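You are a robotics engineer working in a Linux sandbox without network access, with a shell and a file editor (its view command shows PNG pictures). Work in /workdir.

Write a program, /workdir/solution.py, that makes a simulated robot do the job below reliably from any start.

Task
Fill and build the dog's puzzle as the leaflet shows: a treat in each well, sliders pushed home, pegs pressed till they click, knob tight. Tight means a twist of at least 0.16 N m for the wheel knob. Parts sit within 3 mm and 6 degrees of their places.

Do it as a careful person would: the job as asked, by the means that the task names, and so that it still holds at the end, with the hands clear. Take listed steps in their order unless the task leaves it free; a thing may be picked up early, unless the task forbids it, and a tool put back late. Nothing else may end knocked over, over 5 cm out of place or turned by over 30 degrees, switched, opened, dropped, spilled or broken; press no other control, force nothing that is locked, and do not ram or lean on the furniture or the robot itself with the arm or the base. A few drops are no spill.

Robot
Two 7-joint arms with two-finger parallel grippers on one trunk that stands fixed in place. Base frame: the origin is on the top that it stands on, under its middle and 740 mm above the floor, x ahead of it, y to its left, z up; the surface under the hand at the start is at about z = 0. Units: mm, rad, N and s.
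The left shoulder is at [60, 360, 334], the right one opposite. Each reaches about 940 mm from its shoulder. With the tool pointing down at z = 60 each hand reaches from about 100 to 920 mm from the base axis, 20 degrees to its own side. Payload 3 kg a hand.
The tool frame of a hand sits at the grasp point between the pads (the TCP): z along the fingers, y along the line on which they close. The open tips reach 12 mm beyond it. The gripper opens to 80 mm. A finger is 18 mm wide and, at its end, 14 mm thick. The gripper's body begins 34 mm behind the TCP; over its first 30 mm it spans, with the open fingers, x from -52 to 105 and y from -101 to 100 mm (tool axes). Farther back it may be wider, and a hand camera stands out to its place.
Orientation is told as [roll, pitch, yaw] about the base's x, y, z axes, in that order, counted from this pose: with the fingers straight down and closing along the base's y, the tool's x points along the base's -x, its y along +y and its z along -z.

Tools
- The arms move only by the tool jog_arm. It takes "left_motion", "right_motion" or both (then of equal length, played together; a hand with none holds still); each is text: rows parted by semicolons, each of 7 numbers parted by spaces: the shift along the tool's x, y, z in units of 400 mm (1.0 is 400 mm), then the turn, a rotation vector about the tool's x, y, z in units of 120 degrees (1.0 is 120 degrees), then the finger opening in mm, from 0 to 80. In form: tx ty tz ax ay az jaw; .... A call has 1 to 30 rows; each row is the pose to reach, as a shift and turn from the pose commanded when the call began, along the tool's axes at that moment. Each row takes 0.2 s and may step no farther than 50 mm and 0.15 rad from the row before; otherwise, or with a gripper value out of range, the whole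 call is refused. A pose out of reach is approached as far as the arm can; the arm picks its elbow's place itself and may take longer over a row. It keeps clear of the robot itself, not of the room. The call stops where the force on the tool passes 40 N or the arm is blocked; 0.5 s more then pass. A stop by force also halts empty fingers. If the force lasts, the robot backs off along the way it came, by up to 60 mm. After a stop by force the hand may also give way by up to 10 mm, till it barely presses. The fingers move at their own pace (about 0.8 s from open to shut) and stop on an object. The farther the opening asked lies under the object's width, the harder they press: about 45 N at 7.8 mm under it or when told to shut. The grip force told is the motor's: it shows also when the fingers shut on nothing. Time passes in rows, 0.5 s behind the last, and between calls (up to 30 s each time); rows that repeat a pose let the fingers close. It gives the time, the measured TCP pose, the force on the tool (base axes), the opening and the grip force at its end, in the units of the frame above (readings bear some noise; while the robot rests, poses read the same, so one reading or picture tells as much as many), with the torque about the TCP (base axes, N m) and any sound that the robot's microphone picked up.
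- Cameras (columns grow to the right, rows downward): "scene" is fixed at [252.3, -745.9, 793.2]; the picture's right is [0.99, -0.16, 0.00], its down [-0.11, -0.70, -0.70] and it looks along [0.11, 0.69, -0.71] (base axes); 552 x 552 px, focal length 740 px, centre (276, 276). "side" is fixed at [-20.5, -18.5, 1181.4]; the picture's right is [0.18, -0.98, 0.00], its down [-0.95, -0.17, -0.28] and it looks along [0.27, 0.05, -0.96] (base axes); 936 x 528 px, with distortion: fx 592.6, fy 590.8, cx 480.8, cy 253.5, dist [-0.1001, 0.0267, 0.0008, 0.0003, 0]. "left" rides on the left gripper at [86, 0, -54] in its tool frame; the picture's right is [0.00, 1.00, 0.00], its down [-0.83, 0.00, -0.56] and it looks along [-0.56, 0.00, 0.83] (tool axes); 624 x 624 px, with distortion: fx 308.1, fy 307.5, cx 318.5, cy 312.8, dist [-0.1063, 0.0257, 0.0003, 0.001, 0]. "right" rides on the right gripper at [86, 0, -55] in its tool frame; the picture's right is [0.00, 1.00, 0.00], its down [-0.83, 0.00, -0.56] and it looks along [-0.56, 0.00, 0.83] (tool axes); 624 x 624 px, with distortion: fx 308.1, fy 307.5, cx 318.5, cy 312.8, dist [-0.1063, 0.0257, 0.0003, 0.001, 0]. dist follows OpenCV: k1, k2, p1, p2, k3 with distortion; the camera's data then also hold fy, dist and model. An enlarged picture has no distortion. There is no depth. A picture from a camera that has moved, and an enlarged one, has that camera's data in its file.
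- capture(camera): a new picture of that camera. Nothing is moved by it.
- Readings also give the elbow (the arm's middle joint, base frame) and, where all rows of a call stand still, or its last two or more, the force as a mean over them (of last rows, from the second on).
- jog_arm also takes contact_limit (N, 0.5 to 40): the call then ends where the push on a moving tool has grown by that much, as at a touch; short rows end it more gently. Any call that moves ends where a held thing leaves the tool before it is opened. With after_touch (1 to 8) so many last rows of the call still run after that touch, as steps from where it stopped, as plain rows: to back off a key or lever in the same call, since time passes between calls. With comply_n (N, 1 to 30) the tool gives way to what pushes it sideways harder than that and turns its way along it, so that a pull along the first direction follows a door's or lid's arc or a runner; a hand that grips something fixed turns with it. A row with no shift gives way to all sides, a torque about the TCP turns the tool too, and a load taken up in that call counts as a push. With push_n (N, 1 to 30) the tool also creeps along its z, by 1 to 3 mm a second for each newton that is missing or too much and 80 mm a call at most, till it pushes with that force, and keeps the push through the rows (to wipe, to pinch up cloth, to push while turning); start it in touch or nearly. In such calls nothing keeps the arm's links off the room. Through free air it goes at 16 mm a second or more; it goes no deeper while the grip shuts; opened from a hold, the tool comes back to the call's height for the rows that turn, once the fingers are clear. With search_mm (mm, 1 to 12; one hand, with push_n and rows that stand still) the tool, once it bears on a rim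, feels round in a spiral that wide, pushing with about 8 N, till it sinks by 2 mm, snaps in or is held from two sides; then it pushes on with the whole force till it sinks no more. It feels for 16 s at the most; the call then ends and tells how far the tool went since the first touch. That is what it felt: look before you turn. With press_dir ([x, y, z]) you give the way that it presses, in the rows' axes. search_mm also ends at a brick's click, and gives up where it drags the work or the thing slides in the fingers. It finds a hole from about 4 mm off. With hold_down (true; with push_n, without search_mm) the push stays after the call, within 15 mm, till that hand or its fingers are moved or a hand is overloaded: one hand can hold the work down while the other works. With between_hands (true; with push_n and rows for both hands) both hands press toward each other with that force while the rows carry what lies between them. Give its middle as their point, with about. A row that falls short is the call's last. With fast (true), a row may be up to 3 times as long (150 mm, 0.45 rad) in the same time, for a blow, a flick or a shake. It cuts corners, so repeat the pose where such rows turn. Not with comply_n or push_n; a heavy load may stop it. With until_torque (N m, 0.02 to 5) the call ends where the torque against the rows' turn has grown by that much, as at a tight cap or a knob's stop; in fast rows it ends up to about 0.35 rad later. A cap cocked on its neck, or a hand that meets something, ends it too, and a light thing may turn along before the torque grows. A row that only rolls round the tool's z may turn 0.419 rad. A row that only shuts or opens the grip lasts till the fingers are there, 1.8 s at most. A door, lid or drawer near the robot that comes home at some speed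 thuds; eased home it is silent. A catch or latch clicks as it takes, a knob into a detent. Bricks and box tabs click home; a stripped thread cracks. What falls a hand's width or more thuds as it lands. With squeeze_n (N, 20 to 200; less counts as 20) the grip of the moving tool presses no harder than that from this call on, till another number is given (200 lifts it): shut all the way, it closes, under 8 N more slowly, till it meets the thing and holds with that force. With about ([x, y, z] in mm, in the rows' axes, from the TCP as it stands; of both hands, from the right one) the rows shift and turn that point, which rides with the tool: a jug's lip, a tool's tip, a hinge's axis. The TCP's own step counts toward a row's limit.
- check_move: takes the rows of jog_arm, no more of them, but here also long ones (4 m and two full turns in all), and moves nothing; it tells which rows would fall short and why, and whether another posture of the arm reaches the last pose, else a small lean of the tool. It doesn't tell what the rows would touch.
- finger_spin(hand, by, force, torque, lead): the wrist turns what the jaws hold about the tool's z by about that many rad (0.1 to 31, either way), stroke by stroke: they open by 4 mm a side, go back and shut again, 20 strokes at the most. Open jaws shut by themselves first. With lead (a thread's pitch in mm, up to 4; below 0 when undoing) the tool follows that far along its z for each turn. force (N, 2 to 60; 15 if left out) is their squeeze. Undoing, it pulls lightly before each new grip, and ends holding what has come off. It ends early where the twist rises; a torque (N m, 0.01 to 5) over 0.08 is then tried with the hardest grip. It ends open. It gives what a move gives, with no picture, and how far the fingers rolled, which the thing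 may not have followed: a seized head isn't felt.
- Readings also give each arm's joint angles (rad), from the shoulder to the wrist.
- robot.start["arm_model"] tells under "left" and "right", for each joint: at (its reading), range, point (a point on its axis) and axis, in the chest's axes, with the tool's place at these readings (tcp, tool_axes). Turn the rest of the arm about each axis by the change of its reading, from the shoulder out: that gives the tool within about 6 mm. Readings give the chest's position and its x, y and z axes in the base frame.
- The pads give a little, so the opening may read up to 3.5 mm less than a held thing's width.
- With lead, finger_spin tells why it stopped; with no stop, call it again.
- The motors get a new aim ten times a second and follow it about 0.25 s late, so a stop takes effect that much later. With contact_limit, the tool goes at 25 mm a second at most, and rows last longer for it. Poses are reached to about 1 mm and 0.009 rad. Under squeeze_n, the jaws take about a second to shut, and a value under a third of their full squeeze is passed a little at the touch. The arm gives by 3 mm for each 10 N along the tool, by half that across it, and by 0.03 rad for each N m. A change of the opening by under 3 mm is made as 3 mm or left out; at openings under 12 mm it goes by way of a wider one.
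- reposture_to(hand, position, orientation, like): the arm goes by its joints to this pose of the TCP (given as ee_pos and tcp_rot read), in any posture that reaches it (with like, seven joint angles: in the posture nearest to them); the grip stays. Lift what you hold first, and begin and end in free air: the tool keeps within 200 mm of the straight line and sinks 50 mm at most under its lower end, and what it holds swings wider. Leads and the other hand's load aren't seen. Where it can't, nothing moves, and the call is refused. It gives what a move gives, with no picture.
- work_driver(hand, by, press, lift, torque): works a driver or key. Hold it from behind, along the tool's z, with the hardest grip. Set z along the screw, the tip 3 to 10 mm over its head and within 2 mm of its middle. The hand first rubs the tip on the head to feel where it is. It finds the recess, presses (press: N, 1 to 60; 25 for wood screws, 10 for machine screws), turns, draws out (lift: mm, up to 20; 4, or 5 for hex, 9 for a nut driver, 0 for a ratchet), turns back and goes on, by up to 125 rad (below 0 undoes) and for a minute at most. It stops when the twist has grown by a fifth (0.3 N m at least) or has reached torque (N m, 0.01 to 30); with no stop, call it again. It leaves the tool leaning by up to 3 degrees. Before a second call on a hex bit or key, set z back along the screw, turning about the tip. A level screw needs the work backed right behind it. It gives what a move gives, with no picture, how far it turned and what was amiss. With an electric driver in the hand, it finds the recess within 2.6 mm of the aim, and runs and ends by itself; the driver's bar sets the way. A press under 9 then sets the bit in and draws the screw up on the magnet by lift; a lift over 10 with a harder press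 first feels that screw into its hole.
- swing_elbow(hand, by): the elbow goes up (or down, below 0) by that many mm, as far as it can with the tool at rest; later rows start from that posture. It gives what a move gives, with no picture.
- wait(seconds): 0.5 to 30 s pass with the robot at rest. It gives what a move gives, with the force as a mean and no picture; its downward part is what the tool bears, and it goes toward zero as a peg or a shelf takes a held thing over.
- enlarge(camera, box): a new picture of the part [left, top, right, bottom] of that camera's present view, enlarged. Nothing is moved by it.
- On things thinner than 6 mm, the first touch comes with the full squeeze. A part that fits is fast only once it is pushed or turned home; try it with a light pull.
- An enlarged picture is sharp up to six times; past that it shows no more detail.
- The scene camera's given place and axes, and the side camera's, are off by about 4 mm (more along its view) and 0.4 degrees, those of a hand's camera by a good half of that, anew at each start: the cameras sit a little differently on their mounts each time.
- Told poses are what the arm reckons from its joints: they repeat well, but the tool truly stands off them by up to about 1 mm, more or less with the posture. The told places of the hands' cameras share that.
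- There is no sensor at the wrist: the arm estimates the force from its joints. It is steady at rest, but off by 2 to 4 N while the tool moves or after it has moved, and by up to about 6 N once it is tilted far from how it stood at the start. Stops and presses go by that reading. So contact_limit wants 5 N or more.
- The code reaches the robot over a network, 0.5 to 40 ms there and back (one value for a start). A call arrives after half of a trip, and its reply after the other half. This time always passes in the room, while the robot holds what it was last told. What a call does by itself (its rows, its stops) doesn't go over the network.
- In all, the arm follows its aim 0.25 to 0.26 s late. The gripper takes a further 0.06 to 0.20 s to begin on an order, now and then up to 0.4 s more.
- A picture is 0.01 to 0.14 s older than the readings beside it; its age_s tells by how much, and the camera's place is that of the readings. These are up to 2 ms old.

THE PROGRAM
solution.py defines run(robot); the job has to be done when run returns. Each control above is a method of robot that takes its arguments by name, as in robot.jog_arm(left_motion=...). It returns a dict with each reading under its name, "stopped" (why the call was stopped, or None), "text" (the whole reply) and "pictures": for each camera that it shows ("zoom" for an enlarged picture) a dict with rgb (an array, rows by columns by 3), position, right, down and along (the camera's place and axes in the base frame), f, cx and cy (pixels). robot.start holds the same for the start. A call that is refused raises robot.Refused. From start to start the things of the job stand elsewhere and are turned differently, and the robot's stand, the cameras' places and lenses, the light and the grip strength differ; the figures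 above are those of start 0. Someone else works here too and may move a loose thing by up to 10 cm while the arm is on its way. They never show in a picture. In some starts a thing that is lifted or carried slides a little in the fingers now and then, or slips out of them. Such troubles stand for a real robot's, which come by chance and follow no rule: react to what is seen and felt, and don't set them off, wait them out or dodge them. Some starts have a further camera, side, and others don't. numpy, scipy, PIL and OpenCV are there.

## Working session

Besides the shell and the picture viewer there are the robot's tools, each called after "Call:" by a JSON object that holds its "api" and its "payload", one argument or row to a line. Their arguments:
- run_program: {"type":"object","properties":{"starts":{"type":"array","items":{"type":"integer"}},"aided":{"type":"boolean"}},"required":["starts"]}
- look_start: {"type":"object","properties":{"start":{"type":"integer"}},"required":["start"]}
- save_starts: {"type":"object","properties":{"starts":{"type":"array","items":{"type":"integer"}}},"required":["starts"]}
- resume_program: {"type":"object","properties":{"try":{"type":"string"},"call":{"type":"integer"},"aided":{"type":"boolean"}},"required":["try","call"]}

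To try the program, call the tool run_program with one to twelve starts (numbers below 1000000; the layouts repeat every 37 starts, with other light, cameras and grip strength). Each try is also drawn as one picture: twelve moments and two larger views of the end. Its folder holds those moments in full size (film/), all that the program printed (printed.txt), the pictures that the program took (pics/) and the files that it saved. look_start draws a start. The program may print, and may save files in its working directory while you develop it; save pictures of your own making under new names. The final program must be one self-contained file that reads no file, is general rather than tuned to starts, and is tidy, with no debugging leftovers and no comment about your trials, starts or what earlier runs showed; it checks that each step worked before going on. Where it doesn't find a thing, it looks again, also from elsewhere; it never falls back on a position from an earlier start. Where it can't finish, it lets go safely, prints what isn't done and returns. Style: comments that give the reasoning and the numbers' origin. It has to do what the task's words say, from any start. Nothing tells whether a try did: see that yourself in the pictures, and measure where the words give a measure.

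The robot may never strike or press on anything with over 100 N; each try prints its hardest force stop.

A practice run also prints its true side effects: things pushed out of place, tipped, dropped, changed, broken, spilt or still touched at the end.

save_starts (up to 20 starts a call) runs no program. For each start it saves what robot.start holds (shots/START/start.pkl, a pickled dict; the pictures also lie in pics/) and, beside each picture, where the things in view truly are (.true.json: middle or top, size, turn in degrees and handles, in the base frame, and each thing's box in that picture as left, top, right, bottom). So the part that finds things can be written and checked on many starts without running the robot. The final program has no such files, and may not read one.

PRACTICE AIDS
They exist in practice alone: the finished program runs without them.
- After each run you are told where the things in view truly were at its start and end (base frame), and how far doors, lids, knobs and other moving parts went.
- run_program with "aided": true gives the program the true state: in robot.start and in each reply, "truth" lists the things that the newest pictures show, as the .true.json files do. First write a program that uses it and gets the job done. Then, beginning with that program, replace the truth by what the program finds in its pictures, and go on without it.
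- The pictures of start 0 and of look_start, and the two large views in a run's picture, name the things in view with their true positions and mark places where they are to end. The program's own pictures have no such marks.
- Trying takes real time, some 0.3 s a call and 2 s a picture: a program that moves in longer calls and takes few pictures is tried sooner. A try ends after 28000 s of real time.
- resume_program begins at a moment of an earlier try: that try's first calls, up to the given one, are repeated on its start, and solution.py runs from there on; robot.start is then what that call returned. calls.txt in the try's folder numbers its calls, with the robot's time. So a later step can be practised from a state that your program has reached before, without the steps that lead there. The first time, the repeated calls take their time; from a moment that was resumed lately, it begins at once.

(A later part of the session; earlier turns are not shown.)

```bash
cd /workdir; cat src/i_worker.py
```

```text
# ---------------------------------------------------------------------------------------------
# Looking round, travelling, taking and setting down
# ---------------------------------------------------------------------------------------------

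# TCP x, y (for the left hand), z and lean for looking over the table. A lean of 0.6 points the
# camera straight down. The first sees a whole half; the others see behind and between things.
LOOKOUTS = [(540, 370, 420, 0.45), (470, 600, 340, 0.5), (420, 0, 360, 0.35),
            (330, 620, 260, 0.75), (600, 150, 340, 0.3), (400, 60, 300, 0.75)]
# Heights to travel at, and insets (see Arm.corners). The knob's top is at 89, the leaflet's at 245.
AIRWAYS = [(0, 0), (90, 0), (130, 0), (180, 0), (130, 0.4), (260, 0), (260, 0.4), (330, 0.8)]
IN_THE_OPEN = np.array([420.0, 0.0, 0.0])  # away from the shoulders, the mast and the leaflet
SURE, LIKELY = 0.45, 0.3  # a part in plain view scores over 0.5, a look-alike up to 0.4
GUARD = 8.0  # N; the force reading is off by up to 4 N while the tool moves


class Worker:
    """Both hands, what they have seen, and the moves that every step is made of."""

    def __init__(self, robot):
        self.link = Link(robot)
        self.hands = [Hand(self.link, name) for name in ("left", "right")]
        self.active = self.hands[0]  # one hand works at a time, while the other is parked
        self.scene = Scene()
        self.refused = []  # stances that turned out not to work

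    def planner(self, *without):
        return Planner(self.scene, self.hands, self.refused, without)

    # Travelling

    def ways(self, hand, goal, lowest):
        """The corners of the ways that clear everything, the lowest first, or of the least bad."""
        if self.scene.board is None:
            yield hand.corners(goal, AIRWAYS[-1][0], 0)
            return
        relief = Relief(self.scene.bodies())
        points = [HAND_BODY, finger_points(0, max(hand.gap, 40))]
        points = np.vstack(points + ([np.vstack(hand.load.bodies())[::4]] if hand.load else []))
        if apart(hand.aim, goal.middle) > 150:  # things may have been moved into a long way
            lowest = max(lowest, 130)
        best, least = None, math.inf
        for height, inset in dict.fromkeys((max(z, lowest), inset) for z, inset in AIRWAYS):
            corners = hand.corners(goal, height, inset)
            positions, axes = map(np.array, zip(*hand.route(corners, 0.15)))
            # Fast rows cut corners, so the way needs more headroom than its ends have.
            ends = np.minimum(*(np.linalg.norm(positions - end, axis=1)
                                for end in (hand.aim, goal.middle)))
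            lack = relief.lowest(positions, axes, points)[1] + np.minimum(ends / 3, 15)
            fault = max(0, (lack - positions[:, 2]).max())
            fault += 30 * (hand.chain.solve(positions[::3], axes[::3])[1].min() < 0)
            if fault < least:
                best, least = corners, fault
            if not fault:
                yield corners
        if least:
            yield best

    def course(self, hand, goal, jaw, lowest, then):
        """Rows to the goal, and whether the robot can run them and go on to the poses after."""
        for corners in self.ways(hand, goal, lowest):
            poses = [(*pose, jaw) for pose in hand.route(corners, 0.7)]
            if abs(goal.axes[2, 1]) > 0.03:  # the route keeps the closing line level
                poses.append((goal.middle, goal.axes, jaw))
            if not hand.falls_short(poses + [(pose.middle, pose.axes, jaw) for pose in then]):
                return poses, True
        return poses, False

    def fly(self, hand, goal, jaw=None, lowest=0, then=(), insist=False):
        """Goes to a pose through free air. Tells whether the robot can."""
        hand.raise_elbow()
        jaw = hand.jaw if jaw is None else jaw
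        poses, possible = self.course(hand, goal, jaw, lowest, then)
        leaving = apart(hand.aim, goal.middle) > 100
        if (hand.twist > 0.7 and not possible) or (hand.twist > 1.5 and leaving):
            self.rise(hand, 180)
            self.rise(hand, 280, UP + level(heading(IN_THE_OPEN - hand.aim)))
            hand.untwist()
            hand.parked = False
            poses, possible = self.course(hand, goal, jaw, lowest, then)
        if possible or insist:
            hand.parked = False
            stopped = hand.play(poses, fast=True)["stopped"]
            if stopped and not insist:
                raise Trouble(f"the {hand.name} hand was stopped on its way: {stopped}")
        return possible

    def park(self, hand):
        """Out to its own side and above the leaflet, clear of the other arm."""
        if not hand.parked:
            goal = Pose(*hand.pose_at((420, 0.9 * hand.side, 350, 0, 0)))
            self.fly(hand, goal, lowest=200, insist=True)
            hand.parked = np.linalg.norm(hand.position - goal.middle) < 100

    def travel(self, hand, goal, jaw=None, lowest=0, then=()):
        self.park(self.hands[hand is self.hands[0]])
        self.active = hand
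        return self.fly(hand, goal, jaw, lowest, then)

    def approach(self, stance, jaw=None):
        """Goes to the height above a stance. One that doesn't get there isn't tried again."""
        self.refused.append(stance)
        if not self.travel(stance.hand, stance.above, jaw, then=[stance.tool, *stance.onward]):
            return False
        self.refused.pop()
        return True

    def home_in(self, choose, look, jaw=None):
        """Goes above the chosen stance, looks and chooses anew, till the hand is above it already.

        Gives that stance, or None when there is none to choose.
        """
        looker = None
        for _ in range(30):
            stance = choose()
            if stance is None or (stance.hand is looker and stance.is_near()):
                return stance
            if self.approach(stance, jaw):
                looker = stance.hand if look(stance.hand) else None
                if not looker:
                    self.refused.append(stance)
        return None

    def rise(self, hand, height, way=UP):
        if hand.aim[2] < height:
            hand.go(hand.aim + (height - hand.aim[2]) * way, step=35)

    def lower(self, stance, clear):
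        """Comes down into a stance, feeling its way below the clear height.

        Gives how far above it the hand stays. Guarded rows run at 25 mm/s, so with the arm's
        lag and give a touch ends below 35 N.
        """
        hand, tool = stance.hand, stance.tool
        poses = hand.straight(stance.at(hand.aim[2]), tool.axes)
        clear = hand.aim[2] if stance.slanting else np.clip(clear, tool.middle[2] + 5, hand.aim[2])
        heights = np.linspace(hand.aim[2], clear, math.ceil((hand.aim[2] - clear) / 25) + 1)
        poses += [(stance.at(height), tool.axes, hand.jaw) for height in heights[1:]]
        if hand.play(poses)["stopped"] or OUT_OF_REACH == hand.go(
                tool.middle, tool.axes, step=5, touching=True, contact_limit=GUARD)["stopped"]:
            self.refused.append(stance)
            raise Trouble(f"the {hand.name} hand can't come down there")
        return hand.position[2] - tool.middle[2]

    # Looking

    def lookout(self, hand, number, shift=0.0):
        x, y, z, lean = LOOKOUTS[number]
        goal = Pose(np.array([x - shift, hand.side * y, z]), attitude(0, lean))
        return self.travel(hand, goal, 80, lowest=min(z, 330))

    def viewpoint(self, point, unlike=()):
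        """Brings a camera to look steeply down on a point, from close by and from a new side."""
        axes = [attitude(yaw, lean) for yaw in YAWS for lean in (0.3, 0.6)]

        def choose():
            planner, places = self.planner(), [point + 25 * UP] * len(axes)
            return handiest(
                stance for hand in self.hands
                for stance in filter(None, planner.stances(hand, places, axes, 0, 50, 80))
                if all(apart(stance.above.to_base(hand.seat), eye) > 60 for eye in unlike))

        if not self.home_in(choose, lambda hand: True, jaw=50):
            raise Impasse("no hand gets a close view")
        return self.active

    def over_board(self, hand):
        """200 mm above the board a camera sees all of it."""
        away = self.scene.board.middle - hand.chain.shoulder
        radius = np.clip(math.hypot(*away[:2]), 380, 720)
        for shy in (0, 30, 60):  # a radius nearer the middle of the reach, should the arm balk
            goal = hand.pose_at((radius + np.sign(550 - radius) * shy, heading(away), 200, 0, 0))
            if self.travel(hand, Pose(*goal), None if hand.load else 80, lowest=200):
                break

    def get_bearings(self, attempt):
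        """Gauges both cameras and finds the table, the board, the obstacles and the parts."""
        views = []
        for hand, number in zip([*self.hands, self.hands[1]], (0, 0, 2)):
            if not self.lookout(hand, number, shift=25.0 * (attempt % 4)):
                raise Trouble(f"the {hand.name} hand doesn't get a view of the table")
            views.append(hand.look(gauge=number == 0))
        self.scene.find_table(views)
        self.scene.find_board(views)
        self.scene.find_fixtures(views)
        self.take_stock(self.active, views[-1])
        for hand in self.hands[::-1]:
            for number in (0, 1):
                if self.lookout(hand, number):
                    self.take_stock(hand, hand.look())
        for hand in self.hands:  # parts close to the mast and the shoulders
            for number in (5, 3):
                if any(map(self.scene.missing, KINDS.values())) and self.lookout(hand, number):
                    self.take_stock(hand, hand.look())

    def take_stock(self, hand, view, on_board=False, least=SURE):
        """Forgets what is gone from a view, and looks closely at what may be a missing part."""
        scene = self.scene
        scene.forget_gone(view)
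        if on_board:
            scene.note_fallen_treats(view)
        for kind in KINDS.values():
            places = scene.sightings(view, kind, on_board) if scene.missing(kind) > 0 else []
            for place in places[:scene.missing(kind) + 2]:
                if scene.missing(kind) > 0:
                    thing = locate(hand.zoom(view, place, kind.shape), kind, place,
                                   scene.floors(place), least)
                    if thing and not scene.twin(thing):
                        scene.loose.append(thing)

    def search(self, kind, thorough):
        """Looks from more and more places, and on the board too, till one more such part shows."""
        missing = self.scene.missing(kind)

        def shows_one(hand, least=SURE):
            self.take_stock(hand, hand.look(), True, least)
            return self.scene.missing(kind) < missing

        if shows_one(self.active):
            return
        self.over_board(self.active)
        with contextlib.suppress(Trouble):  # were it moved, its parts would pass for loose ones
            self.see_board(self.active)
        if shows_one(self.active):
            return
        rounds = [((0, 2, 1), SURE), ((3, 4, 5), SURE), ((0, 2), LIKELY)]
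        for numbers, least in rounds if thorough else rounds[:1]:
            for hand in sorted(self.hands, key=lambda hand: hand.parked):
                if any(self.lookout(hand, number) and shows_one(hand, least) for number in numbers):
                    return

    def see_board(self, hand):
        """Measures the board with this hand's camera, which cancels most of the arm's error.

        Gives the view, or None if the hand had to go up to find the board again. A good fit
        scores about 0.8; a weak one counts only if it confirms what is known.
        """
        scene, view = self.scene, hand.look()
        board, score = scene.fit_board([view], scene.board, hand.covers())
        change = board.seen_from(scene.board)
        confirms = np.linalg.norm(change.middle) < 2.5 and abs(change.yaw) < 0.02
        if score > (0.35 if confirms else 0.5):
            scene.board = board
            return view
        self.over_board(hand)
        scene.find_board([hand.look()], hand.covers())
        return None

    def see_load(self, hand, view):
        """Measures how the load sits, as it can slide and turn. Tells whether it was seen."""
        thing, y = hand.carried, hand.axes[:, 1]
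        shape, zoom = thing.kind.shape, hand.zoom(view, thing.pose.middle, thing.kind.shape)
        # A treat is soft: it shows as thin as the pads stand apart, which give by 0.8 mm.
        thinner = max(0, 1 - (hand.gap + 0.8) / hand.width) if shape is TREAT else 0
        squash = np.eye(3) - thinner * np.outer(y, y)
        before = Pose(thing.pose.middle, squash @ thing.pose.axes)
        sight = unit(before.middle - view.camera.middle)
        across = shifts(2 * np.cross(y, sight), 0.4 * y)
        pose, score = fit([zoom], shape, before, across, (3, 1.5))
        # Its depth and tilt hardly show, so they are changed only for a plainly better fit.
        deep = across + shifts(3 * sight)
        free = deep + swings(0.1 * y)
        trials = [(pose, deep), (pose, free)]
        if np.linalg.norm(pose.middle - before.middle) > 1.5 or score < 0.5:
            trials += [(before.moved(np.r_[-slide * UP, swing * y]), free)
                       for slide, swing in ((5, 0), (0, 0.3), (0, -0.3))]
        for start, freedom in trials:
            trial = fit([zoom], shape, start, freedom, (5, 1.5))
            pose, score = trial if trial[1] > score + 0.04 else (pose, score)
        if score > 0.25:
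            axes = Rotation.from_matrix(np.linalg.solve(squash, pose.axes)).as_matrix()
            hand.load = Thing(thing.kind, Pose(pose.middle, axes).seen_from(hand.tool))
        return score > 0.25

    def see_again(self, hand, thing):
        view = hand.look()
        self.take_stock(hand, view)
        if thing in self.scene.loose:
            self.scene.loose.remove(thing)
            place = thing.pose.middle
            seen = locate(hand.zoom(view, place, thing.kind.shape), thing.kind, place,
                          self.scene.floors(place), LIKELY, thing.pose)
            if seen and not self.scene.twin(seen):
                thing.pose = seen.pose
                self.scene.loose.append(thing)
                return
        raise Trouble(f"the {thing.kind.name} is no longer where it was seen")

    # Taking and setting down

    def take(self, thing, goal):
        """Picks a thing up, for a goal if it has one. Gives the hand, and any stopover."""
        looker = None  # the hand that has just had a close look at the thing
        for _ in range(80):
            planner = self.planner(thing)
            plan = (goal and planner.plan(thing, goal)) or planner.rescue(thing)
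            if not plan:
                if looker:
                    break
                looker = self.viewpoint(thing.pose.middle)
            elif plan.grip.hand is not looker or not plan.grip.is_near():
                if not self.approach(plan.grip, min(80, plan.grip.width + APPROACH)):
                    continue
                looker = plan.grip.hand
            else:
                self.grip(plan, thing)
                return looker, plan.stop
            try:
                self.see_again(looker, thing)
            except Trouble:  # it has been moved, or else it can't be seen from here
                self.refused += [plan.grip] if plan else []
                raise
        raise Impasse(f"no hand can take the {thing.kind.name} where it lies")

    def grip(self, plan, thing):
        stance, hand, name = plan.grip, plan.grip.hand, thing.kind.name
        hand.jaw = min(80, stance.width + APPROACH)
        short = self.lower(stance, thing.top + 20)
        self.scene.loose.remove(thing)
        if short > 2:
            self.refused.append(stance)
            self.rise(hand, stance.hover, stance.way_out)
            raise Trouble(f"the fingers met something on their way down to the {name}")
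        # A treat is food: it gets the lightest squeeze that there is.
        hand.go(jaw=0, touching=True, squeeze_n=20 if name == "treat" else 40)
        gap = hand.gap
        hand.width = max(gap, stance.width)
        # The pads give by up to 3.5 mm; any other opening means a miss or a wrong hold.
        if not (-4 < gap - stance.width < 1.5 if plan.square else gap > 10):
            self.refused.append(stance)
            self.let_go(stance)
            raise Trouble(f"the fingers stopped at {gap:.0f} mm, not on the {name}")
        middle = hand.tool.to_own(thing.pose.middle) * [1, 0, 1]  # closing has centred it
        hand.load = Thing(thing.kind, Pose(middle, stance.tool.axes.T @ thing.pose.axes))
        self.rise(hand, stance.hover + 10, stance.way_out)

    def bring(self, hand, goal_now, on_board):
        """Carries the load to above its goal and gives the stance to put it there."""
        name = hand.load.kind.name

        def choose():
            planner, terms = self.planner(), (hand, hand.load, hand.width, goal_now())
            return handiest(planner.puts(*terms) or planner.puts(*terms, eased=True))

        def look(_hand):
            view = self.see_board(hand) if on_board else hand.look()
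            if view and not self.see_load(hand, view) and on_board:
                raise Misfit(f"the {name} is not made out between the fingers")
            return view

        put = self.home_in(choose, look)
        if not put:
            raise Misfit(f"the {name} can't be put there as it is held")
        return put

    def let_go(self, stance):
        hand = stance.hand
        hand.load = None
        hand.go(jaw=min(80, hand.width + RELEASE), touching=True)
        self.rise(hand, stance.hover, stance.way_out)

    def set_down(self, hand, planned=None):
        """Puts the load on the table: at its planned stopover, else wherever and however it can."""
        kind = hand.load.kind
        stops = list(self.planner().stopovers(kind, math.pi, hand.position))
        stops += [replace(stop, slack=15, slop=math.pi, leans=(0, 0)) for stop in stops]
        for stop in filter(None, [planned, *stops]):
            with contextlib.suppress(Misfit):
                put = self.bring(hand, lambda stop=stop: stop, on_board=False)
                break
        else:
            raise Trouble(f"there is no place to set the {kind.name} down")
        self.lower(put, put.tool.middle[2] + 15)
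        pose = hand.carried.pose
        axes = pose.axes if stop.tilt else turn_z(pose.yaw if kind.period else 0)
        self.let_go(put)
        thing = Thing(kind, kind.resting(pose.middle, axes, 0))
        self.scene.loose.append(thing)
        self.see_again(hand, thing)
        return thing

    def make_room(self, thing):
        """Moves a part aside, if one keeps the hands from this thing."""
        def distance(other):
            return apart(other.pose.middle, thing.pose.middle)

        near = sorted((other for other in self.scene.loose if 0 < distance(other) < 150),
                      key=distance)
        for count, other in enumerate(near, 1):
            if self.planner(thing, *near[:count]).rescue(thing):
                self.set_down(*self.take(other, None))
                return

    def recover(self):
        """After trouble, frees the hand at work and lifts it straight up out of harm's way."""
        hand = self.active
        hand.track()
        if not hand.load and hand.gap > hand.jaw + 5:
            hand.go(jaw=min(80, hand.gap + RELEASE), touching=True)
        self.rise(hand, 160)
```

```bash
cd /workdir; cat src/j_job.py; cat dev/wrap.py; ls runs/039_start379 runs/039_start379/film | head -60
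```

```text
# ---------------------------------------------------------------------------------------------
# The leaflet's steps
# ---------------------------------------------------------------------------------------------

TRIES = 12
KNOB_TORQUE = 0.25  # N m: the 0.16 asked for, and half as much again for the reading's error
KNOB_RUN = 2 * math.pi * 8 / KNOB_PITCH  # rad, from the thread's start down to the collar
KNOB_SPIN = 7.5  # rad a call: three strokes of the wrist
HANDLE = 13.0  # from a slider's middle to the end of its handle


class Job(Worker):
    """Does the leaflet's steps and checks each of them."""

    def __init__(self, robot):
        super().__init__(robot)
        self.mishaps = (Trouble, robot.Refused, np.linalg.LinAlgError, cv2.error)
        self.fast = set()  # the places whose parts were felt to go on, in or under something
        self.screwed = 0.0  # how far the knob has been turned on its thread
        self.nudges = Counter()  # how often each treat has been drawn toward its well's middle
        self.done, self.doubtful = set(), set()

    # Putting a part in

    def goal(self, place, attempt):
        board, shape = self.scene.board, place.kind.shape
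        goal = Goal(board.to_base(place.entry), board.yaw if place.kind.period else None)
        if shape is TREAT:
            # The fingers don't fit into a well, so a treat is let go in the well's mouth, or
            # between the lips of a channel, and falls the rest. It lands in the middle only
            # if it is level then, and if the camera has had its top in sight.
            goal.slack, goal.give, goal.leans = BOARD_TOP + 8 - WELL_FLOOR, 0.12, (-0.3, 1.1)
            goal.either_end = attempt > 2  # better on its head than not in the well at all
        elif shape is PEG:
            goal.slack = 1.5
        elif shape is KNOB:  # the wrist has to turn it about its own axis
            goal.leans, goal.slop, goal.give = (0, 0), 0.04, 0.02
        return goal

    def fetch(self, place, attempt):
        """Gives a hand that holds the place's part in a way that suits the place."""
        if self.active.load:
            return self.active
        kind, goal = place.kind, self.goal(place, attempt)
        things = [thing for thing in self.scene.loose if thing.kind is kind]
        if not things:
            raise Trouble(f"no {kind.name} is to be seen")
        plans = [self.planner(thing).plan(thing, goal, direct_only=True) for thing in things]
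        thing = things[np.argmin([plan.cost if plan else math.inf for plan in plans])]
        for _ in range(4):
            try:
                hand, stop = self.take(thing, goal)
            except Impasse:
                self.make_room(thing)
                raise
            if stop is None:
                return hand
            thing = self.set_down(hand, stop)
        raise Trouble(f"the {kind.name} can't be turned the right way")

    def insert(self, hand, place, attempt):
        put = self.bring(hand, lambda: self.goal(place, attempt), on_board=True)
        shape, seat = place.kind.shape, put.tool.middle[2]
        if shape is KNOB and np.linalg.norm(hand.load.pose.middle[:2]) > 2.5:
            raise Misfit("the knob sits too far off the wrist's axis")
        short = self.lower(put, seat + max(0, place.rim - hand.load.carried_by(put.tool).foot) + 4)
        # A treat that touches the rim would tumble. A slider may hang a few degrees askew, yet
        # be well down between its 6.5 mm rails.
        allowed = 1.2 if shape is TREAT else 3.2 if shape is SLIDER else 2.0
        # Where a part has met the rim, a light push in a spiral finds the way in. That would
        # dent a treat, and it can turn the wheel, which therefore gets a new look first. The
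        # knob goes only 3 mm over the post, too little to tell, so it always feels its way.
        if shape is KNOB or (short > allowed - 0.5 and shape is not TREAT
                             and (shape is not WHEEL or attempt)):
            hand.go(hold=1, push_n=8, search_mm=3.5, press_dir=(hand.aim_axes.T @ -UP).tolist())
            short = hand.position[2] - seat
        if short > allowed:
            raise Trouble(f"the {place.kind.name} stays {short:.1f} mm above its seat")
        self.scene.placed[place.name], hand.load = place.thing(place.entry), None
        if shape is KNOB:  # half a turn makes the thread take before the fingers let go
            self.screwed = hand.spin(math.pi, KNOB_TORQUE)[0]
        elif shape in (WHEEL, COLLAR):
            self.fast.add(place.name)
        self.let_go(put)

    # Checking a part

    def stands_proud(self, place):
        """Whether a peg or the knob has yet to go down; its height is open till then."""
        return self.scene.placed[place.name].foot > place.home[2] + 1

    def likeliest(self, place, view):
        """The part's pose by colour, along what freedom it has in its place; None if not found."""
        pose, kind = self.scene.placed[place.name].pose, place.kind
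        twists, materials = [np.zeros(6)], kind.materials
        points = kind.shape.rings[-1] * [0.75, 0.75, 1]
        if kind.shape is WHEEL:  # the board and a treat show through its window
            twists = [np.r_[0, 0, 0, 0.05 * step * UP] for step in range(-63, 63)]
            points = 0.8 * WHEEL.window + 0.2 * WHEEL.window.mean(0)
            materials = ("teal", "black", *SHADED_TREAT)
        elif kind.shape is SLIDER:
            twists = [np.r_[0, y - pose.middle[1], 0, 0, 0, 0] for y in range(-70, 64, 2)]
            points = 0.85 * SLIDER.hull[::8]
        poses = [pose.moved(twist).carried_by(self.scene.board) for twist in twists]
        shares = share(view, np.array([pose.to_base(points) for pose in poses]), *materials)
        best = np.argmax(shares - 0.001 * np.abs(twists) @ [1, 1, 1, WINDOW, WINDOW, WINDOW])
        return poses[best] if shares[best] > 0.3 else None

    def inspect(self, place, hand, view, covers):
        """The part's pose in the board's frame, if this view shows it in its place."""
        scene, shape = self.scene, place.kind.shape
        believed = scene.placed[place.name].pose
        freedom = shifts(2 * X_AXIS, 2 * Y_AXIS) + (swings(0.1 * UP) if shape is SLIDER else [])
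        if shape is TREAT:  # only its top shows in the well
            pose, score = fit([view], shape, believed.carried_by(scene.board), freedom, (5, 2),
                              covers, above=TREAT_TOP - 0.5)
            pose = pose.seen_from(scene.board) if score > 0.4 else believed
            return pose if scene.shows_treat(view, place) else None
        start = self.likeliest(place, view)
        if not start:
            return None
        zoom = hand.zoom(view, start.middle, shape)
        pose, score = fit([zoom], shape, start, freedom, (5, 2), covers, above=BOARD_TOP + 0.5)
        if shape is WHEEL:
            pose = fit_window(zoom, pose, covers)[0]
        pose = pose.seen_from(scene.board)
        # A part that sits too high also seems shifted, by half as much, to a slanting camera.
        off = np.linalg.norm((pose.middle - believed.middle)[:1 if shape is SLIDER else 2])
        return pose if score > 0.3 and off < (6 if self.stands_proud(place) else 2.5) else None

    def measure(self, place):
        """The part's pose in the board's frame, or None if two clear views don't show it there."""
        scene, shape = self.scene, place.kind.shape
        thing = scene.placed[place.name]
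        face = thing.pose.to_base(WHEEL.window if shape is WHEEL else 0.75 * shape.rings[-1])
        hand, eyes, misses = self.active, [], 0
        while misses < 2:
            if len(eyes) > 5:
                raise Trouble(f"the {place.name} is hidden from all sides")
            middle = scene.board.to_base(face.mean(0))
            sight = hand.eye - middle
            if eyes or not np.linalg.norm(sight[:2]) < sight[2] < 280:
                hand = self.viewpoint(middle, eyes)
            eyes.append(hand.eye)
            view, covers = self.see_board(hand), scene.higher_than(thing.top)
            if view and view.shows(scene.board.to_base(face), covers) > 0.7:
                pose = self.inspect(place, hand, view, covers)
                if pose:
                    return pose
                misses += 1
        return None

    def check(self, place):
        """The part's pose in the board's frame. One that isn't there has to be searched for,
        unless it is held fast: to pull at that would lift the board."""
        pose = self.measure(place)
        self.doubtful.discard(place.name)
        if not pose and place.name not in self.fast:
            del self.scene.placed[place.name]
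            raise Trouble(f"the {place.name} is not seen in its place")
        if not pose:
            self.doubtful.add(place.name)
        return pose or self.scene.placed[place.name].pose

    # Bringing a part home

    def reach_with_fingers(self, place, ways, jaw=0):
        """Brings the fingers above the start of the best of the straight ways over a part.

        ways() gives the TCP's starts, its ends and the tool's axes, where the board now is.
        Only what rises over the board's top is kept clear of, so a fingertip may go into a well.
        """
        def choose():
            planner, (*ends, axes) = self.planner(self.scene.placed[place.name]), ways()
            planner.relief = Relief(body for body in planner.bodies if body[:, 2].max() > BOARD_TOP)
            pairs = [pair for hand in self.hands for pair in
                     zip(*(planner.stances(hand, row, axes, jaw, jaw, 0.5) for row in ends))]
            return handiest(replace(start, cost=start.cost + end.cost, onward=(end.tool,))
                            for start, end in pairs if start and end)

        stance = self.home_in(choose, self.see_board, jaw)
        if not stance:
            raise Impasse(f"no hand reaches the {place.name}")
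        return stance, stance.onward[0].middle

    def centre_treat(self, place, seen):
        """Draws a treat that has bounced against its well's wall back to the middle.

        One finger fits into the well. The open hand is rolled, so that the other finger passes
        over the rails and the lower one bears with its outer edge. On the treat's leading side
        that edge would tip it, so those directions are left out.
        """
        off = (seen.middle - place.home) * [1, 1, 0]

        def ways():
            board = self.scene.board
            sides = [(side, board.yaw + yaw) for side in (-1, 1) for yaw in YAWS
                     if level(yaw + side * math.pi / 2) @ unit(off) > -0.75]
            axes = np.array([attitude(yaw) @ turn(side * 0.25 * X_AXIS) for side, yaw in sides])
            # This point of the tip centres the leaning finger in the well. Its edge lies 1.4 mm
            # lower, which by the arm's give presses on the treat with about 4 N.
            tips = np.array([(0, side * 48.5, 12) for side, _ in sides])
            top = board.to_base([*place.home[:2], TREAT_TOP])
            middles = top - np.einsum("nij,nj->ni", axes, tips)
            return middles + board.axes @ off / 2, middles - board.axes @ off / 2, axes

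        self.nudges[place.name] += 1
        start, end = self.reach_with_fingers(place, ways, jaw=80)
        if self.lower(start, start.tool.middle[2] + 25) < 4:  # else it stands on the well's rim
            start.hand.go(end, step=1, touching=True)
        self.rise(start.hand, start.hover)

    def push_home(self, place, seen):
        """Pushes a slider by its handle from behind, which leaves it free to follow its rails."""
        x, tips = place.home[0], BOARD_TOP + 14.5  # over the lips, and 12 mm down the handle

        def ways():
            board = self.scene.board
            axes = np.array([attitude(board.yaw + quarter * math.pi / 2, lean)
                             for quarter in range(4) for lean in GRIP_LEANS[[0, 1, 2, 3, 6]]])
            pads = np.einsum("nij,mj->nmi", axes, box((-9, 9), (-14, 14), spread(-9, 12)))
            heights = tips - pads[..., 2].min(1)
            bearing = pads[..., 2] + heights[:, None] < BOARD_TOP + SLIDER.height
            lead = np.where(bearing, pads @ board.axes[:, 1], -np.inf).max(1)
            return *(board.to_base(np.column_stack([0 * lead + x, y - HANDLE - lead, heights]))
                     for y in (seen.middle[1] - 5, SLIDER_HOME)), axes

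        start, end = self.reach_with_fingers(place, ways)
        hand, forward = start.hand, self.scene.board.axes[:, 1]
        if self.lower(start, start.tool.middle[2] + 18) > 2:
            raise Trouble(f"the fingers met something behind the {place.name}")
        self.fast.add(place.name)
        # The board itself slides at 8 N, so the last stretch is slow and ends at a touch.
        if apart(start.tool.middle, end) > 8:
            hand.go(end - 4 * forward, step=5, touching=True, contact_limit=GUARD)
        hand.go(end + 1.2 * forward, step=1, touching=True, contact_limit=5)
        reached = SLIDER_HOME + min(0, (hand.position - end) @ forward)
        self.scene.placed[place.name] = place.thing((x, reached, BOARD_TOP))
        hand.go(hand.aim - 5 * forward)
        self.rise(hand, start.hover)

    def press_home(self, place):
        """Presses a peg on its top till it clicks."""
        def ways():
            leans = np.tile(GRIP_LEANS[:3], len(YAWS))
            axes = np.array([attitude(YAWS[k // 3], lean) for k, lean in enumerate(leans)])
            tips = np.array([[-9.0 * (lean > 0), 0, 12] for lean in leans])  # what touches first
            top = self.scene.board.to_base(place.entry + PEG.height * UP)
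            start = top - np.einsum("nij,nj->ni", axes, tips)
            return start + 2 * UP, start - 6 * UP, axes

        start, end = self.reach_with_fingers(place, ways)
        hand = start.hand
        if self.lower(start, start.tool.middle[2] + 12) > 2:
            raise Trouble(f"the {place.name} stands too high to be in its hole")
        # The arm gives under the push, so each deeper aim adds about 6 N, up to the 40 N stop.
        # It also slips aside, which cocks the peg: the aim yields to that, at 1.5 mm for 10 N.
        aim, idle = end.copy(), hand.force
        for _ in range(8):
            reply = hand.go(aim, step=1.5, touching=True)
            clicked = "snap" in reply["text"]
            if clicked or reply["stopped"]:
                break
            aim = aim + np.clip(0.15 * (hand.force - idle), -1, 1) * [1, 1, 0] - 2.5 * UP
        # A peg that is down, without the click being heard now, has clicked before.
        if clicked or hand.position[2] < end[2] + 2:
            self.scene.placed[place.name] = place.thing(place.home)
        else:  # it stands askew, and may yield to a push from another side
            self.refused.append(start)
        if clicked:
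            self.fast.add(place.name)
        self.rise(hand, start.hover)

    def regrip(self, place, foot):
        """Brings open fingers straight down past the knob, round a part that is on the post."""
        stack = [thing for thing in self.scene.placed.values()
                 if apart(thing.pose.middle, POST) < 5 and thing.foot > place.home[2] - 1]

        def choose():
            grips = self.planner(*stack).grips(place.thing(foot).carried_by(self.scene.board))
            return next((grip for grip in grips if grip.tool.axes[2, 2] < -0.999), None)

        grip = self.home_in(choose, self.see_board, jaw=2 * KNOB.radius + APPROACH)
        if not grip:
            raise Impasse(f"no hand reaches the {place.name} from straight above")
        if self.lower(grip, POST_TOP + 35) > 2:
            raise Trouble(f"the fingers met something beside the {place.name}")
        grip.hand.width = 2 * KNOB.radius + 2
        return grip

    def turn_wheel(self, place, seen):
        grip = self.regrip(place, place.home)
        hand = grip.hand
        hand.go(jaw=0, touching=True, squeeze_n=20)
        hand.go(axes=turn_z(-seen.yaw) @ hand.aim_axes, touching=True)
        self.let_go(grip)

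    def tighten(self, place):
        """Screws the knob down its thread till the twist rises.

        One that gets stiff before half of its run sits askew, and one that never does has not
        taken the thread: either is taken off again.
        """
        grip = self.regrip(place, np.mean([place.home, place.entry], 0))
        hand, stiff = grip.hand, False
        hand.go(touching=True, squeeze_n=200)  # the last turn needs the hardest grip
        while not stiff and self.screwed < 1.5 * KNOB_RUN:
            self.screwed += KNOB_SPIN  # counted beforehand, should the call be broken off
            rolled, stiff = hand.spin(KNOB_SPIN, KNOB_TORQUE)
            self.screwed += max(rolled, 0 if stiff else math.pi) - KNOB_SPIN
        if stiff and self.screwed > KNOB_RUN / 2:
            self.scene.placed[place.name] = place.thing(place.home)
            self.fast.add(place.name)
            self.let_go(grip)
            return
        for _ in range(4):
            self.screwed = max(0.0, self.screwed - abs(hand.spin(-31.0, 2 * KNOB_TORQUE)[0]))
            if hand.gap < grip.width + 1:  # undoing ends with the fingers shut on what came off
                knob = self.scene.placed.pop(place.name).carried_by(self.scene.board)
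                hand.load, hand.jaw = Thing(knob.kind, knob.pose.seen_from(hand.tool)), 0.0
                raise Misfit("the knob did not run down its thread")
        raise Trouble("the knob neither gets tight nor comes off")

    def correction(self, place, seen):
        """What a part that is on the board still needs, or None."""
        shape = place.kind.shape
        # Of the 3 mm allowed, about 1 mm is left for the camera's error.
        if shape is TREAT and apart(seen.middle, place.home) > 2.1:
            if self.nudges[place.name] < 4:
                return lambda: self.centre_treat(place, seen)
            print(f"{place.name}: it lies in its well, but stays off the middle")
        if shape is SLIDER and seen.middle[1] < SLIDER_HOME - 1.8:
            return lambda: self.push_home(place, seen)
        if shape is WHEEL and abs(seen.yaw) > 0.05:  # half of the 6 degrees allowed
            return lambda: self.turn_wheel(place, seen)
        if self.stands_proud(place):
            return lambda: self.press_home(place) if shape is PEG else self.tighten(place)
        return None

    # The whole job

    def fill(self, place, attempt):
        """One step of the leaflet, taken up wherever an earlier attempt left it."""
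        scene, kind = self.scene, place.kind
        if attempt == TRIES // 2 and not self.active.load:  # something may have been misread
            scene.loose.clear()
            self.get_bearings(1)
        if place.name not in scene.placed and not self.active.load:
            at_hand = any(thing.kind is kind for thing in scene.loose)
            if not at_hand or (attempt and scene.missing(kind) > 0):  # one may have been dropped
                self.search(kind, thorough=not at_hand)
        if place.name not in scene.placed:
            self.insert(self.fetch(place, attempt), place, attempt)
        for _ in range(3):
            correction = self.correction(place, self.check(place))
            if not correction:
                return
            correction()
        raise Trouble(f"the {place.name} is not home yet")

    def persist(self, what, step):
        """Runs a step till it works, and tells if it did. Each new attempt looks anew."""
        for attempt in range(TRIES):
            if attempt % 4 == 0:  # what the arms refuse depends on the posture they come from
                self.refused.clear()
            try:
                step(attempt)
                return True
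            except Impasse as trouble:
                print(f"{what}: {trouble}")
                self.refused.clear()
                self.tidy_up(unload=False, park=attempt % 2 == 1)
            except self.mishaps as trouble:
                print(f"{what}: {trouble}")
                self.tidy_up(unload=isinstance(trouble, Misfit) or attempt % 3 == 2)
        return False

    def tidy_up(self, unload, park=False):
        for _ in range(3):
            try:
                self.recover()
                if unload and self.active.load:
                    self.set_down(self.active)
                if park:
                    self.park(self.active)
                return
            except self.mishaps as trouble:
                print(trouble)

    def work(self):
        """Goes through the leaflet, then looks once more at all that can still be seen."""
        if not self.persist("looking round", self.get_bearings):
            return
        in_sight = [place for place in PLACES if place.kind.shape not in (TREAT, COLLAR)]
        for place in PLACES + in_sight:
            self.done.discard(place.name)
            if self.persist(place.name, lambda attempt, place=place: self.fill(place, attempt)):
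                self.done.add(place.name)
            elif place.name not in self.fast:  # the later steps would shut a gap in
                return

    def withdraw(self):
        self.tidy_up(unload=True)
        for hand in sorted(self.hands, key=lambda hand: hand is not self.active):
            with contextlib.suppress(*self.mishaps):
                self.park(hand)

    def report(self):
        left = [place.name for place in PLACES if place.name not in self.done]
        print("Not done: " + ", ".join(left) if left else "The puzzle is filled and built.")
        if self.doubtful:
            print("Felt to go home, but not seen there: " + ", ".join(sorted(self.doubtful)))


def run(robot):
    job = Job(robot)
    try:
        job.work()
    finally:
        job.withdraw()
        job.report()


# ======================= development wrapper =======================
import sys, pickle, time, traceback
_N=[0]; _K={}
def _t(): return _K['link'].readings['clock']
def _r(x,n=1): return np.round(np.asarray(x,float),n).tolist()
def _ps(p): return f"{_r(p.middle)} yaw {math.degrees(p.yaw):.1f} tilt {math.degrees(p.tilt):.0f} dir {math.degrees(heading(p.axes[:,2])):.0f}"
def _tool(p):
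    y,l=yaw_and_lean(p.axes); return f"{_r(p.middle)} yaw {math.degrees(y):.0f} lean {math.degrees(l):.0f}"
def _log(*a): print(f"[{_t():6.1f}]",*[(_ps(x) if isinstance(x,Pose) else round(float(x),2) if isinstance(x,(float,np.floating)) else _r(x) if isinstance(x,np.ndarray) else _short(x) if isinstance(x,str) else x) for x in a])
def _short(t):
    return ' | '.join(l for l in t.split('\n') if not l.startswith(('left_','right_','chest','clock')) and 'joints allow' not in l)[:300]
def _truth(name,near):
    key={'treat':'treat','wheel':'window wheel'}.get(name,name)
    T=sorted([t for t in _K['link'].readings.get('truth') or [] if key in t['name']],key=lambda t:apart(t['centre'],near))[:1]
    return [(t['centre'],t['yaw'],t['tilt']) for t in T]
_li=Link.__init__
def _linit(s,robot): _li(s,robot); _K['link']=s
Link.__init__=_linit
_lc=Link.call
def _lcall(s,tool,**a):
    r=_lc(s,tool,**a); _K['calls']=_K.get('calls',0)+1
    if tool not in('capture','enlarge'):
        t=_short(r['text']); t=' | '.join(p for p in t.split(' | ') if not p.startswith('stops so far'))
        h=a.get('hand') or ('left' if 'left_motion' in a else 'right')
        if t or tool!='jog_arm' or r[h+'_contact_force'][2]>8: _log('      call',tool,h,{k:v for k,v in a.items() if 'motion' not in k and k not in('like','hand')},t,'at',r[h+'_ee_pos'],'F',r[h+'_contact_force'],'q3',r[h+'_joint angles'][2])
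    return r
Link.call=_lcall
def _fs(s,poses):
    picks = np.unique(np.linspace(0, len(poses) - 1, 30).astype(int))
    t=s.link.robot.check_move(**s.rows([poses[k] for k in picks]))['text']
    if 'fall short' in t: _log('      check',s.name,len(picks),t.replace(' (1 is at the shoulder)',''))
    return 'fall short' in t
Arm.falls_short=_fs
_hd=Hand.developed
def _dev(s,p):
    v=_hd(s,p); _N[0]+=1; v.n=_N[0]
    if SAVE:
        d={k:x for k,x in p.items() if k!='rgb'}; L=s.link.readings
        d.update(ee=L[s.name+'_ee_pos'],rot=L[s.name+'_tcp_rot'],gap=s.gap,seat=s.seat,wood=s.wood,hand=s.name,jpg=cv2.imencode('.jpg',p['rgb'][...,::-1],[1,95])[1])
        pickle.dump(d,open(f'v{_N[0]:03d}.pkl','wb'))
    return v
Hand.developed=_dev
_loc=locate
def locate(view,kind,guess,floors,least,known=None):
    t0=time.process_time(); t=_loc(view,kind,guess,floors,least,known)
    _log('   locate',f'v{view.n}',kind.name,np.asarray(guess),'->',*((t.pose,_ft([view],kind.shape,t.pose,shifts(0.01*X_AXIS),())[1],overlap(t.outline(view),patch_near(view,kind,guess)),_truth(kind.name,t.pose.middle)) if t else (None,)),f'{time.process_time()-t0:.1f}s')
    _K.setdefault('loc',[]).append((view.n,kind.name,np.asarray(guess),floors,(known.middle,known.axes) if known else None,(t.pose.middle,t.pose.axes) if t else None))
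    pickle.dump(_K['loc'],open('loc.pkl','wb'))
    return t
_fb=Scene.fit_board
def _fitb(s,views,board,covers=()):
    b,sc=_fb(s,views,board,covers); _log('   board',[v.n for v in views],b.middle[:2],math.degrees(b.yaw),'score',sc,'moved',(b.middle-board.middle)[:2],_truth('board',b.middle)); return b,sc
Scene.fit_board=_fitb
_ft=fit
def fit(*a,**k):
    r=_ft(*a,**k); _K['score']=r[1]; _K['pose']=r[0]; _K.setdefault('scores',[]).append(round(r[1],2)); return r
def _wrap(cls,name,before=None,after=None):
    f=getattr(cls,name)
    def g(s,*a,**k):
        x=before(s,*a,**k) if before else None
        r=f(s,*a,**k)
        if after: after(s,r,x,*a,**k)
        return r
    setattr(cls,name,g)
_wrap(Worker,'see_load',lambda s,h,v:(_K.update(scores=[]),h.load.pose)[1],lambda s,r,x,h,v:_log('   load',f'v{_N[0]}',h.load.pose.middle,'change',h.load.pose.middle-x.middle,np.degrees(rotvec_of(h.load.pose.axes@x.axes.T)),'score',_K['scores'],'base',h.carried.pose,_truth(h.load.kind.name,h.position)))
_wrap(Worker,'approach',None,lambda s,r,x,st,*a:_log('  approach',st.hand.name,_tool(st.tool),'hover',st.hover,'cost',st.cost,'ok' if r else 'REFUSED','q',_r(st.hand.joints)))
_wrap(Worker,'lower',None,lambda s,r,x,st,c:_log('  lower',st.hand.name,'err',st.hand.position-st.tool.middle,'F',st.hand.read('contact_force')))
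_wrap(Arm,'untwist',lambda s:_log('  untwist',s.name,_r(s.joints)),lambda s,r,x:_log('  untwisted',_r(s.joints)))
_wrap(Worker,'search',lambda s,k,thorough:_log('  search',k.name,thorough))
_wrap(Worker,'set_down',lambda s,*a:_log('  set_down'))
_wrap(Worker,'grip',None,lambda s,r,x,p,t:_log('  grip',t.kind.name,'gap',p.grip.hand.gap,'load',p.grip.hand.load.pose.middle,'' if p.square else 'RESCUE'))
_cs=camera_seat
def camera_seat(v):
    r=_cs(v); _log('seat',r,_K['score']); return r
_wrap(Job,'fill',lambda s,p,a:_log('====',p.name,'attempt',a,'call',_K.get('calls')))
_pl=Planner.plan
def _plan(s,thing,goal,direct_only=False):
    t0=time.process_time(); r=_pl(s,thing,goal,direct_only)
    if not direct_only: _log('  plan',thing.kind.name,thing.pose,'->',r and (round(r.cost,2),r.grip.hand.name,r.stop and (_r(r.stop.foot),r.stop.tilt,r.stop.heading)),f'{time.process_time()-t0:.1f}s')
    return r
Planner.plan=_plan
def _insp(s,r,x,place,h,v,c):
    nm=place.kind.name; B=s.scene.board
    _log('  inspect',f'v{v.n}',place.name,'->',r,*((_K['score'],_K['pose'].seen_from(B)) if nm!='treat' else ()),[(_r(B.to_own(np.array(t[0]))),round(t[1]-math.degrees(B.yaw),1),t[2]) for t in _truth(nm,B.to_base(place.home))])
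_wrap(Job,'inspect',None,_insp)
def _dump(s,name='scene.pkl'):
    S=s.scene; P=lambda p:p and (p.middle,p.axes)
    pickle.dump(dict(table=np.packbits(S.table),board=P(S.board),pad=P(S.pad),rack=P(S.rack),leaflet=S.leaflet,loose=[(t.kind.name,P(t.pose)) for t in S.loose],placed={k:(t.kind.name,P(t.pose)) for k,t in S.placed.items()},seats=[h.seat for h in s.hands],woods=[h.wood for h in s.hands]),open(name,'wb'))
_wrap(Worker,'get_bearings',None,lambda s,r,x,*a:(_dump(s),_log('missing',{k.name:s.scene.missing(k) for k in KINDS.values() if s.scene.missing(k)})))
_wrap(Job,'fill',lambda s,p,a:_dump(s,f"scene_{p.name.replace(' ','_')}.pkl"))
_run=run
def run(robot):
    out=sys.stdout; sys.stdout=open('log.txt','w',buffering=1)
    try: MAIN(robot)
    except Exception: traceback.print_exc(file=sys.stdout); traceback.print_exc(file=out)
    _log('end')
    sys.stdout=out
    print(''.join(l for l in open('log.txt') if not l.startswith('['))[-1200:],'t',_t())
SAVE=True; MAIN=_run
runs/039_start379:
calls.txt
film
film.png
loc.pkl
log.txt
pics
printed.txt
scene.pkl
scene_blue_cone.pkl
scene_collar.pkl
scene_first_peg.pkl
scene_first_slider.pkl
scene_knob.pkl
scene_red_cone.pkl
scene_second_peg.pkl
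scene_second_slider.pkl
scene_treat_1.pkl
scene_treat_2.pkl
scene_treat_3.pkl
scene_treat_4.pkl
scene_treat_5.pkl
scene_treat_6.pkl
scene_treat_7.pkl
scene_treat_8.pkl
scene_wheel.pkl
scene_yellow_cone.pkl
solution.py
v001.pkl
v002.pkl
v003.pkl
v004.pkl
v005.pkl
v006.pkl
v007.pkl
v008.pkl
v009.pkl
v010.pkl
v011.pkl
v012.pkl
v013.pkl
v014.pkl
v015.pkl
v016.pkl
v017.pkl
v018.pkl
v019.pkl
v020.pkl
v021.pkl
v022.pkl
v023.pkl
v024.pkl
v025.pkl
v026.pkl
v027.pkl
v028.pkl
v029.pkl
v030.pkl
v031.pkl
v032.pkl
```

```bash
cd /workdir; cat tmp/lg.sh; bash tmp/lg.sh 039_start379 '==== knob attempt 0' '==== first slider' 330 | head -90; ls runs/039_start379/film
```

```text
#!/bin/bash
# lg.sh run from-pattern to-pattern [width]
sed -n "/$2/,/$3/p" /workdir/runs/$1/log.txt | sed 's/  */ /g; s/\.0\b//g; s/, /,/g; s/ yaw 0 tilt 0 dir 0//; s/\[ /[/' | sed "s/np.float64//g; s/\(\.[0-9][0-9]\)[0-9]\{5,\}/\1/g" | cut -c1-${4:-190}
[246.7] ==== knob attempt 0 call 217
[246.7] plan knob [528.7,534.5,9] -> ((0.88),'left',None) 0.1s
[249.2] approach left [528.7,534.5,17] yaw 45 lean -0 hover 77 cost 0.16 ok q [-0.8,0.4,0.4,2.4,-0.3,0.4,0.7]
[249.2] locate v86 knob [528.7,534.5,9] -> [528.5,535.3,9] 0.86 0.98 [] 0.1s
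[249.2] plan knob [528.5,535.3,9] -> ((0.75),'left',None) 0.1s
[252.2] lower left err [-0,-0.2,0.6] F [0.4,-2.5,0.3]
[254.9] grip knob gap 31.8 load [0.1,0,8.4] 
[256.9] approach left [324.5,123.2,87.9] yaw -0 lean -0 hover 147.9 cost 0.72 ok q [-0.1,-0.3,1,2.8,0.5,0.5,0.4]
[256.9] board [87] [324.7,161] 179.29 score 0.77 moved [-0.3,-2.1] [([326,163,37],179,0)]
[256.9] load v88 [0.5,0,9] change [0.5,0,0.6] [-0,-0,0] score [0.85,0.86,0.86] base [324.7,123.6,137.4] yaw -44.9 tilt 0 dir -112 []
[259.6] call jog_arm left {'contact_limit': 8} stopped in row 2 (left hand): the force on the tool changed by as much as was asked; the commanded pose now lies on the row's line,as far along as the tool got at [324.6,120.8,90.6] F [0,-1,-0.2] q3 1.1
[259.6] lower left err [-0.1,-0.2,2.1] F [0,-1,-0.2]
[269.8] call jog_arm left {'push_n': 8,'search_mm': 3.5,'press_dir': [-0.00,0.00,0.99]} the left tool went since the first touch: [-6.8,3.7,-5] | stopped in row 2 (left hand): the force on the tool passed its limit at 41 N (the readings are from after the stop); the commanded pose is now the measured one at [318,124.7,85.6] F [0
[276.4] call finger_spin left {'by': 3.14,'force': 15,'torque': 0.25,'lead': 1.25} stopped: the force on the tool passed its limit at 40 N (the readings are from after the stop); the commanded pose is now the measured one | fingers rolled: 2.356 | strokes: 2 at [316.8,138.8,78.6] F [-0.2,-0.2,2.3] q3 1.29
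[278.3] board [89] [318.4,180.1] 177.67 score 0.75 moved [-6.3,19.1] [([319,179,37],178,0)]
[278.3] inspect v89 knob -> [-1.2,40.9,79.5] yaw -0 tilt 0 dir 0 0.87 [-1.2,40.9,79.5] yaw -0 tilt 0 dir 0 []
[280.4] call swing_elbow left {'by': 51.46} at [316.6,138.3,148.6] F [0,-1.7,-1.6] q3 2.53
[282.6] untwist left [-1.7,0.3,2.4,2.5,-0.3,0.9,-2]
[283.9] call reposture_to left {'position': [471.11,12.80,441.16],'orientation': [0.28,0.15,-2.83]} at [471.1,13,441.2] F [-0.6,-0.6,-1] q3 2.36
[285.1] call reposture_to left {'position': [527.65,13.73,624.14],'orientation': [0.59,0.27,-2.68]} at [527.7,14,624.2] F [0.2,-1.3,0.9] q3 2.36
[286.5] call reposture_to left {'position': [540.98,61.15,809.38],'orientation': [0.92,0.35,-2.51]} at [540.4,61.3,809.1] F [1.3,0.3,-0.9] q3 2.38
[287.9] call reposture_to left {'position': [634.24,109.64,726.57],'orientation': [0.81,0.24,-2.44]} at [634.7,109.5,726.6] F [-0.3,-1.2,3.5] q3 1.97
[289.3] call reposture_to left {'position': [705.80,156.04,630.39],'orientation': [0.67,0.18,-2.36]} at [706.2,156.5,629.9] F [-1.4,-0.5,2.6] q3 1.58
[290.6] call reposture_to left {'position': [754.29,206.39,536.09],'orientation': [0.52,0.17,-2.27]} at [754.6,205.6,536.4] F [1.1,-0.3,-0.1] q3 1.16
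[292] call reposture_to left {'position': [782.41,264.42,458.25],'orientation': [0.37,0.21,-2.19]} at [782.9,264.2,458.3] F [0.4,-1.1,-0.7] q3 0.77
[293.3] call reposture_to left {'position': [794.80,330.30,408.89],'orientation': [0.25,0.29,-2.12]} stopped (left hand): the force on the tool passed its limit at 40 N (the readings are from after the stop); the commanded pose is now the measured one at [793,310.2,420.9] F [0.2,-1.9,-0.2] q3 0.51
knob: the left arm met something while it untwisted
[293.3] ==== knob attempt 1 call 246
[296.7] approach left [316.8,140.2,111.2] yaw -60 lean 17 hover 171.25 cost 0.3 ok q [0,-0.3,0.8,2.7,0.1,0.9,-0.4]
[296.7] board [91] [318.1,178.7] 177.67 score 0.89 moved [-0.3,-1.4] [([319,179,37],178,0)]
[296.7] inspect v91 knob -> [0,39.2,79.5] 0.81 [0,39.2,79.5] yaw 0 tilt 0 dir 0 []
[303.2] approach right [316.5,138.7,83.2] yaw 120 lean -0 hover 143.2 cost 0.7 ok q [0.8,0.3,0.3,2.2,-0.2,0.7,-0.9]
[303.2] board [93] [319,179] 177.66 score 0.75 moved [0.9,0.3] [([319,179,37],178,0)]
[306.2] lower right err [-0.4,0.2,-0.2] F [1,0.8,-0.8]
[337.7] call finger_spin right {'by': 7.5,'force': 15,'torque': 0.25,'lead': 1.25} fingers rolled: 7.505 | strokes: 4 at [316.8,138.3,81.6] F [1.6,2.3,-0.1] q3 0.11
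[368.5] call finger_spin right {'by': 7.5,'force': 15,'torque': 0.25,'lead': 1.25} fingers rolled: 7.505 | strokes: 4 at [317.9,138.3,80.2] F [0.2,1.4,-1.2] q3 -0.1
[407.9] call finger_spin right {'by': 7.5,'force': 15,'torque': 0.25,'lead': 1.25} fingers rolled: 7.505 | strokes: 4 at [317.2,138.7,78.1] F [0.8,0.3,-3.1] q3 0.18
[438.6] call finger_spin right {'by': 7.5,'force': 15,'torque': 0.25,'lead': 1.25} fingers rolled: 7.505 | strokes: 4 at [317.3,138.4,77.1] F [0.4,-0.4,1.4] q3 -0.01
[474.9] call finger_spin right {'by': 7.5,'force': 15,'torque': 0.25,'lead': 1.25} fingers rolled: 4.782 | strokes: 5 | stopped: the twist at the wrist rose to the torque asked for at [317.2,138.9,75.4] F [-1.1,0.4,-0.5] q3 0.19
[476.7] board [94] [318.6,177.6] 177.73 score 0.64 moved [-0.4,-1.4] [([319,179,37],178,0)]
[476.7] inspect v94 knob -> [0.1,39.4,70.9] yaw -0 tilt 0 dir 0 0.87 [0.1,39.4,70.9] yaw -0 tilt 0 dir 0 []
[476.7] ==== first slider attempt 0 call 264
[685.9] ==== knob attempt 0 call 452
[685.9] board [162] [317.9,177.2] 178.05 score 0.8 moved [-1,-0.2] [([319,178,37],178,0)]
[685.9] inspect v162 knob -> [-0.2,40.4,70.9] yaw -0 tilt 0 dir 0 0.83 [-0.2,40.4,70.9] yaw -0 tilt 0 dir 0 []
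[685.9] ==== first slider attempt 0 call 454
00_0s.png
01_22s.png
02_56s.png
03_81s.png
04_103s.png
05_145s.png
06_179s.png
07_249s.png
08_338s.png
09_475s.png
10_652s.png
11_700s.png
```

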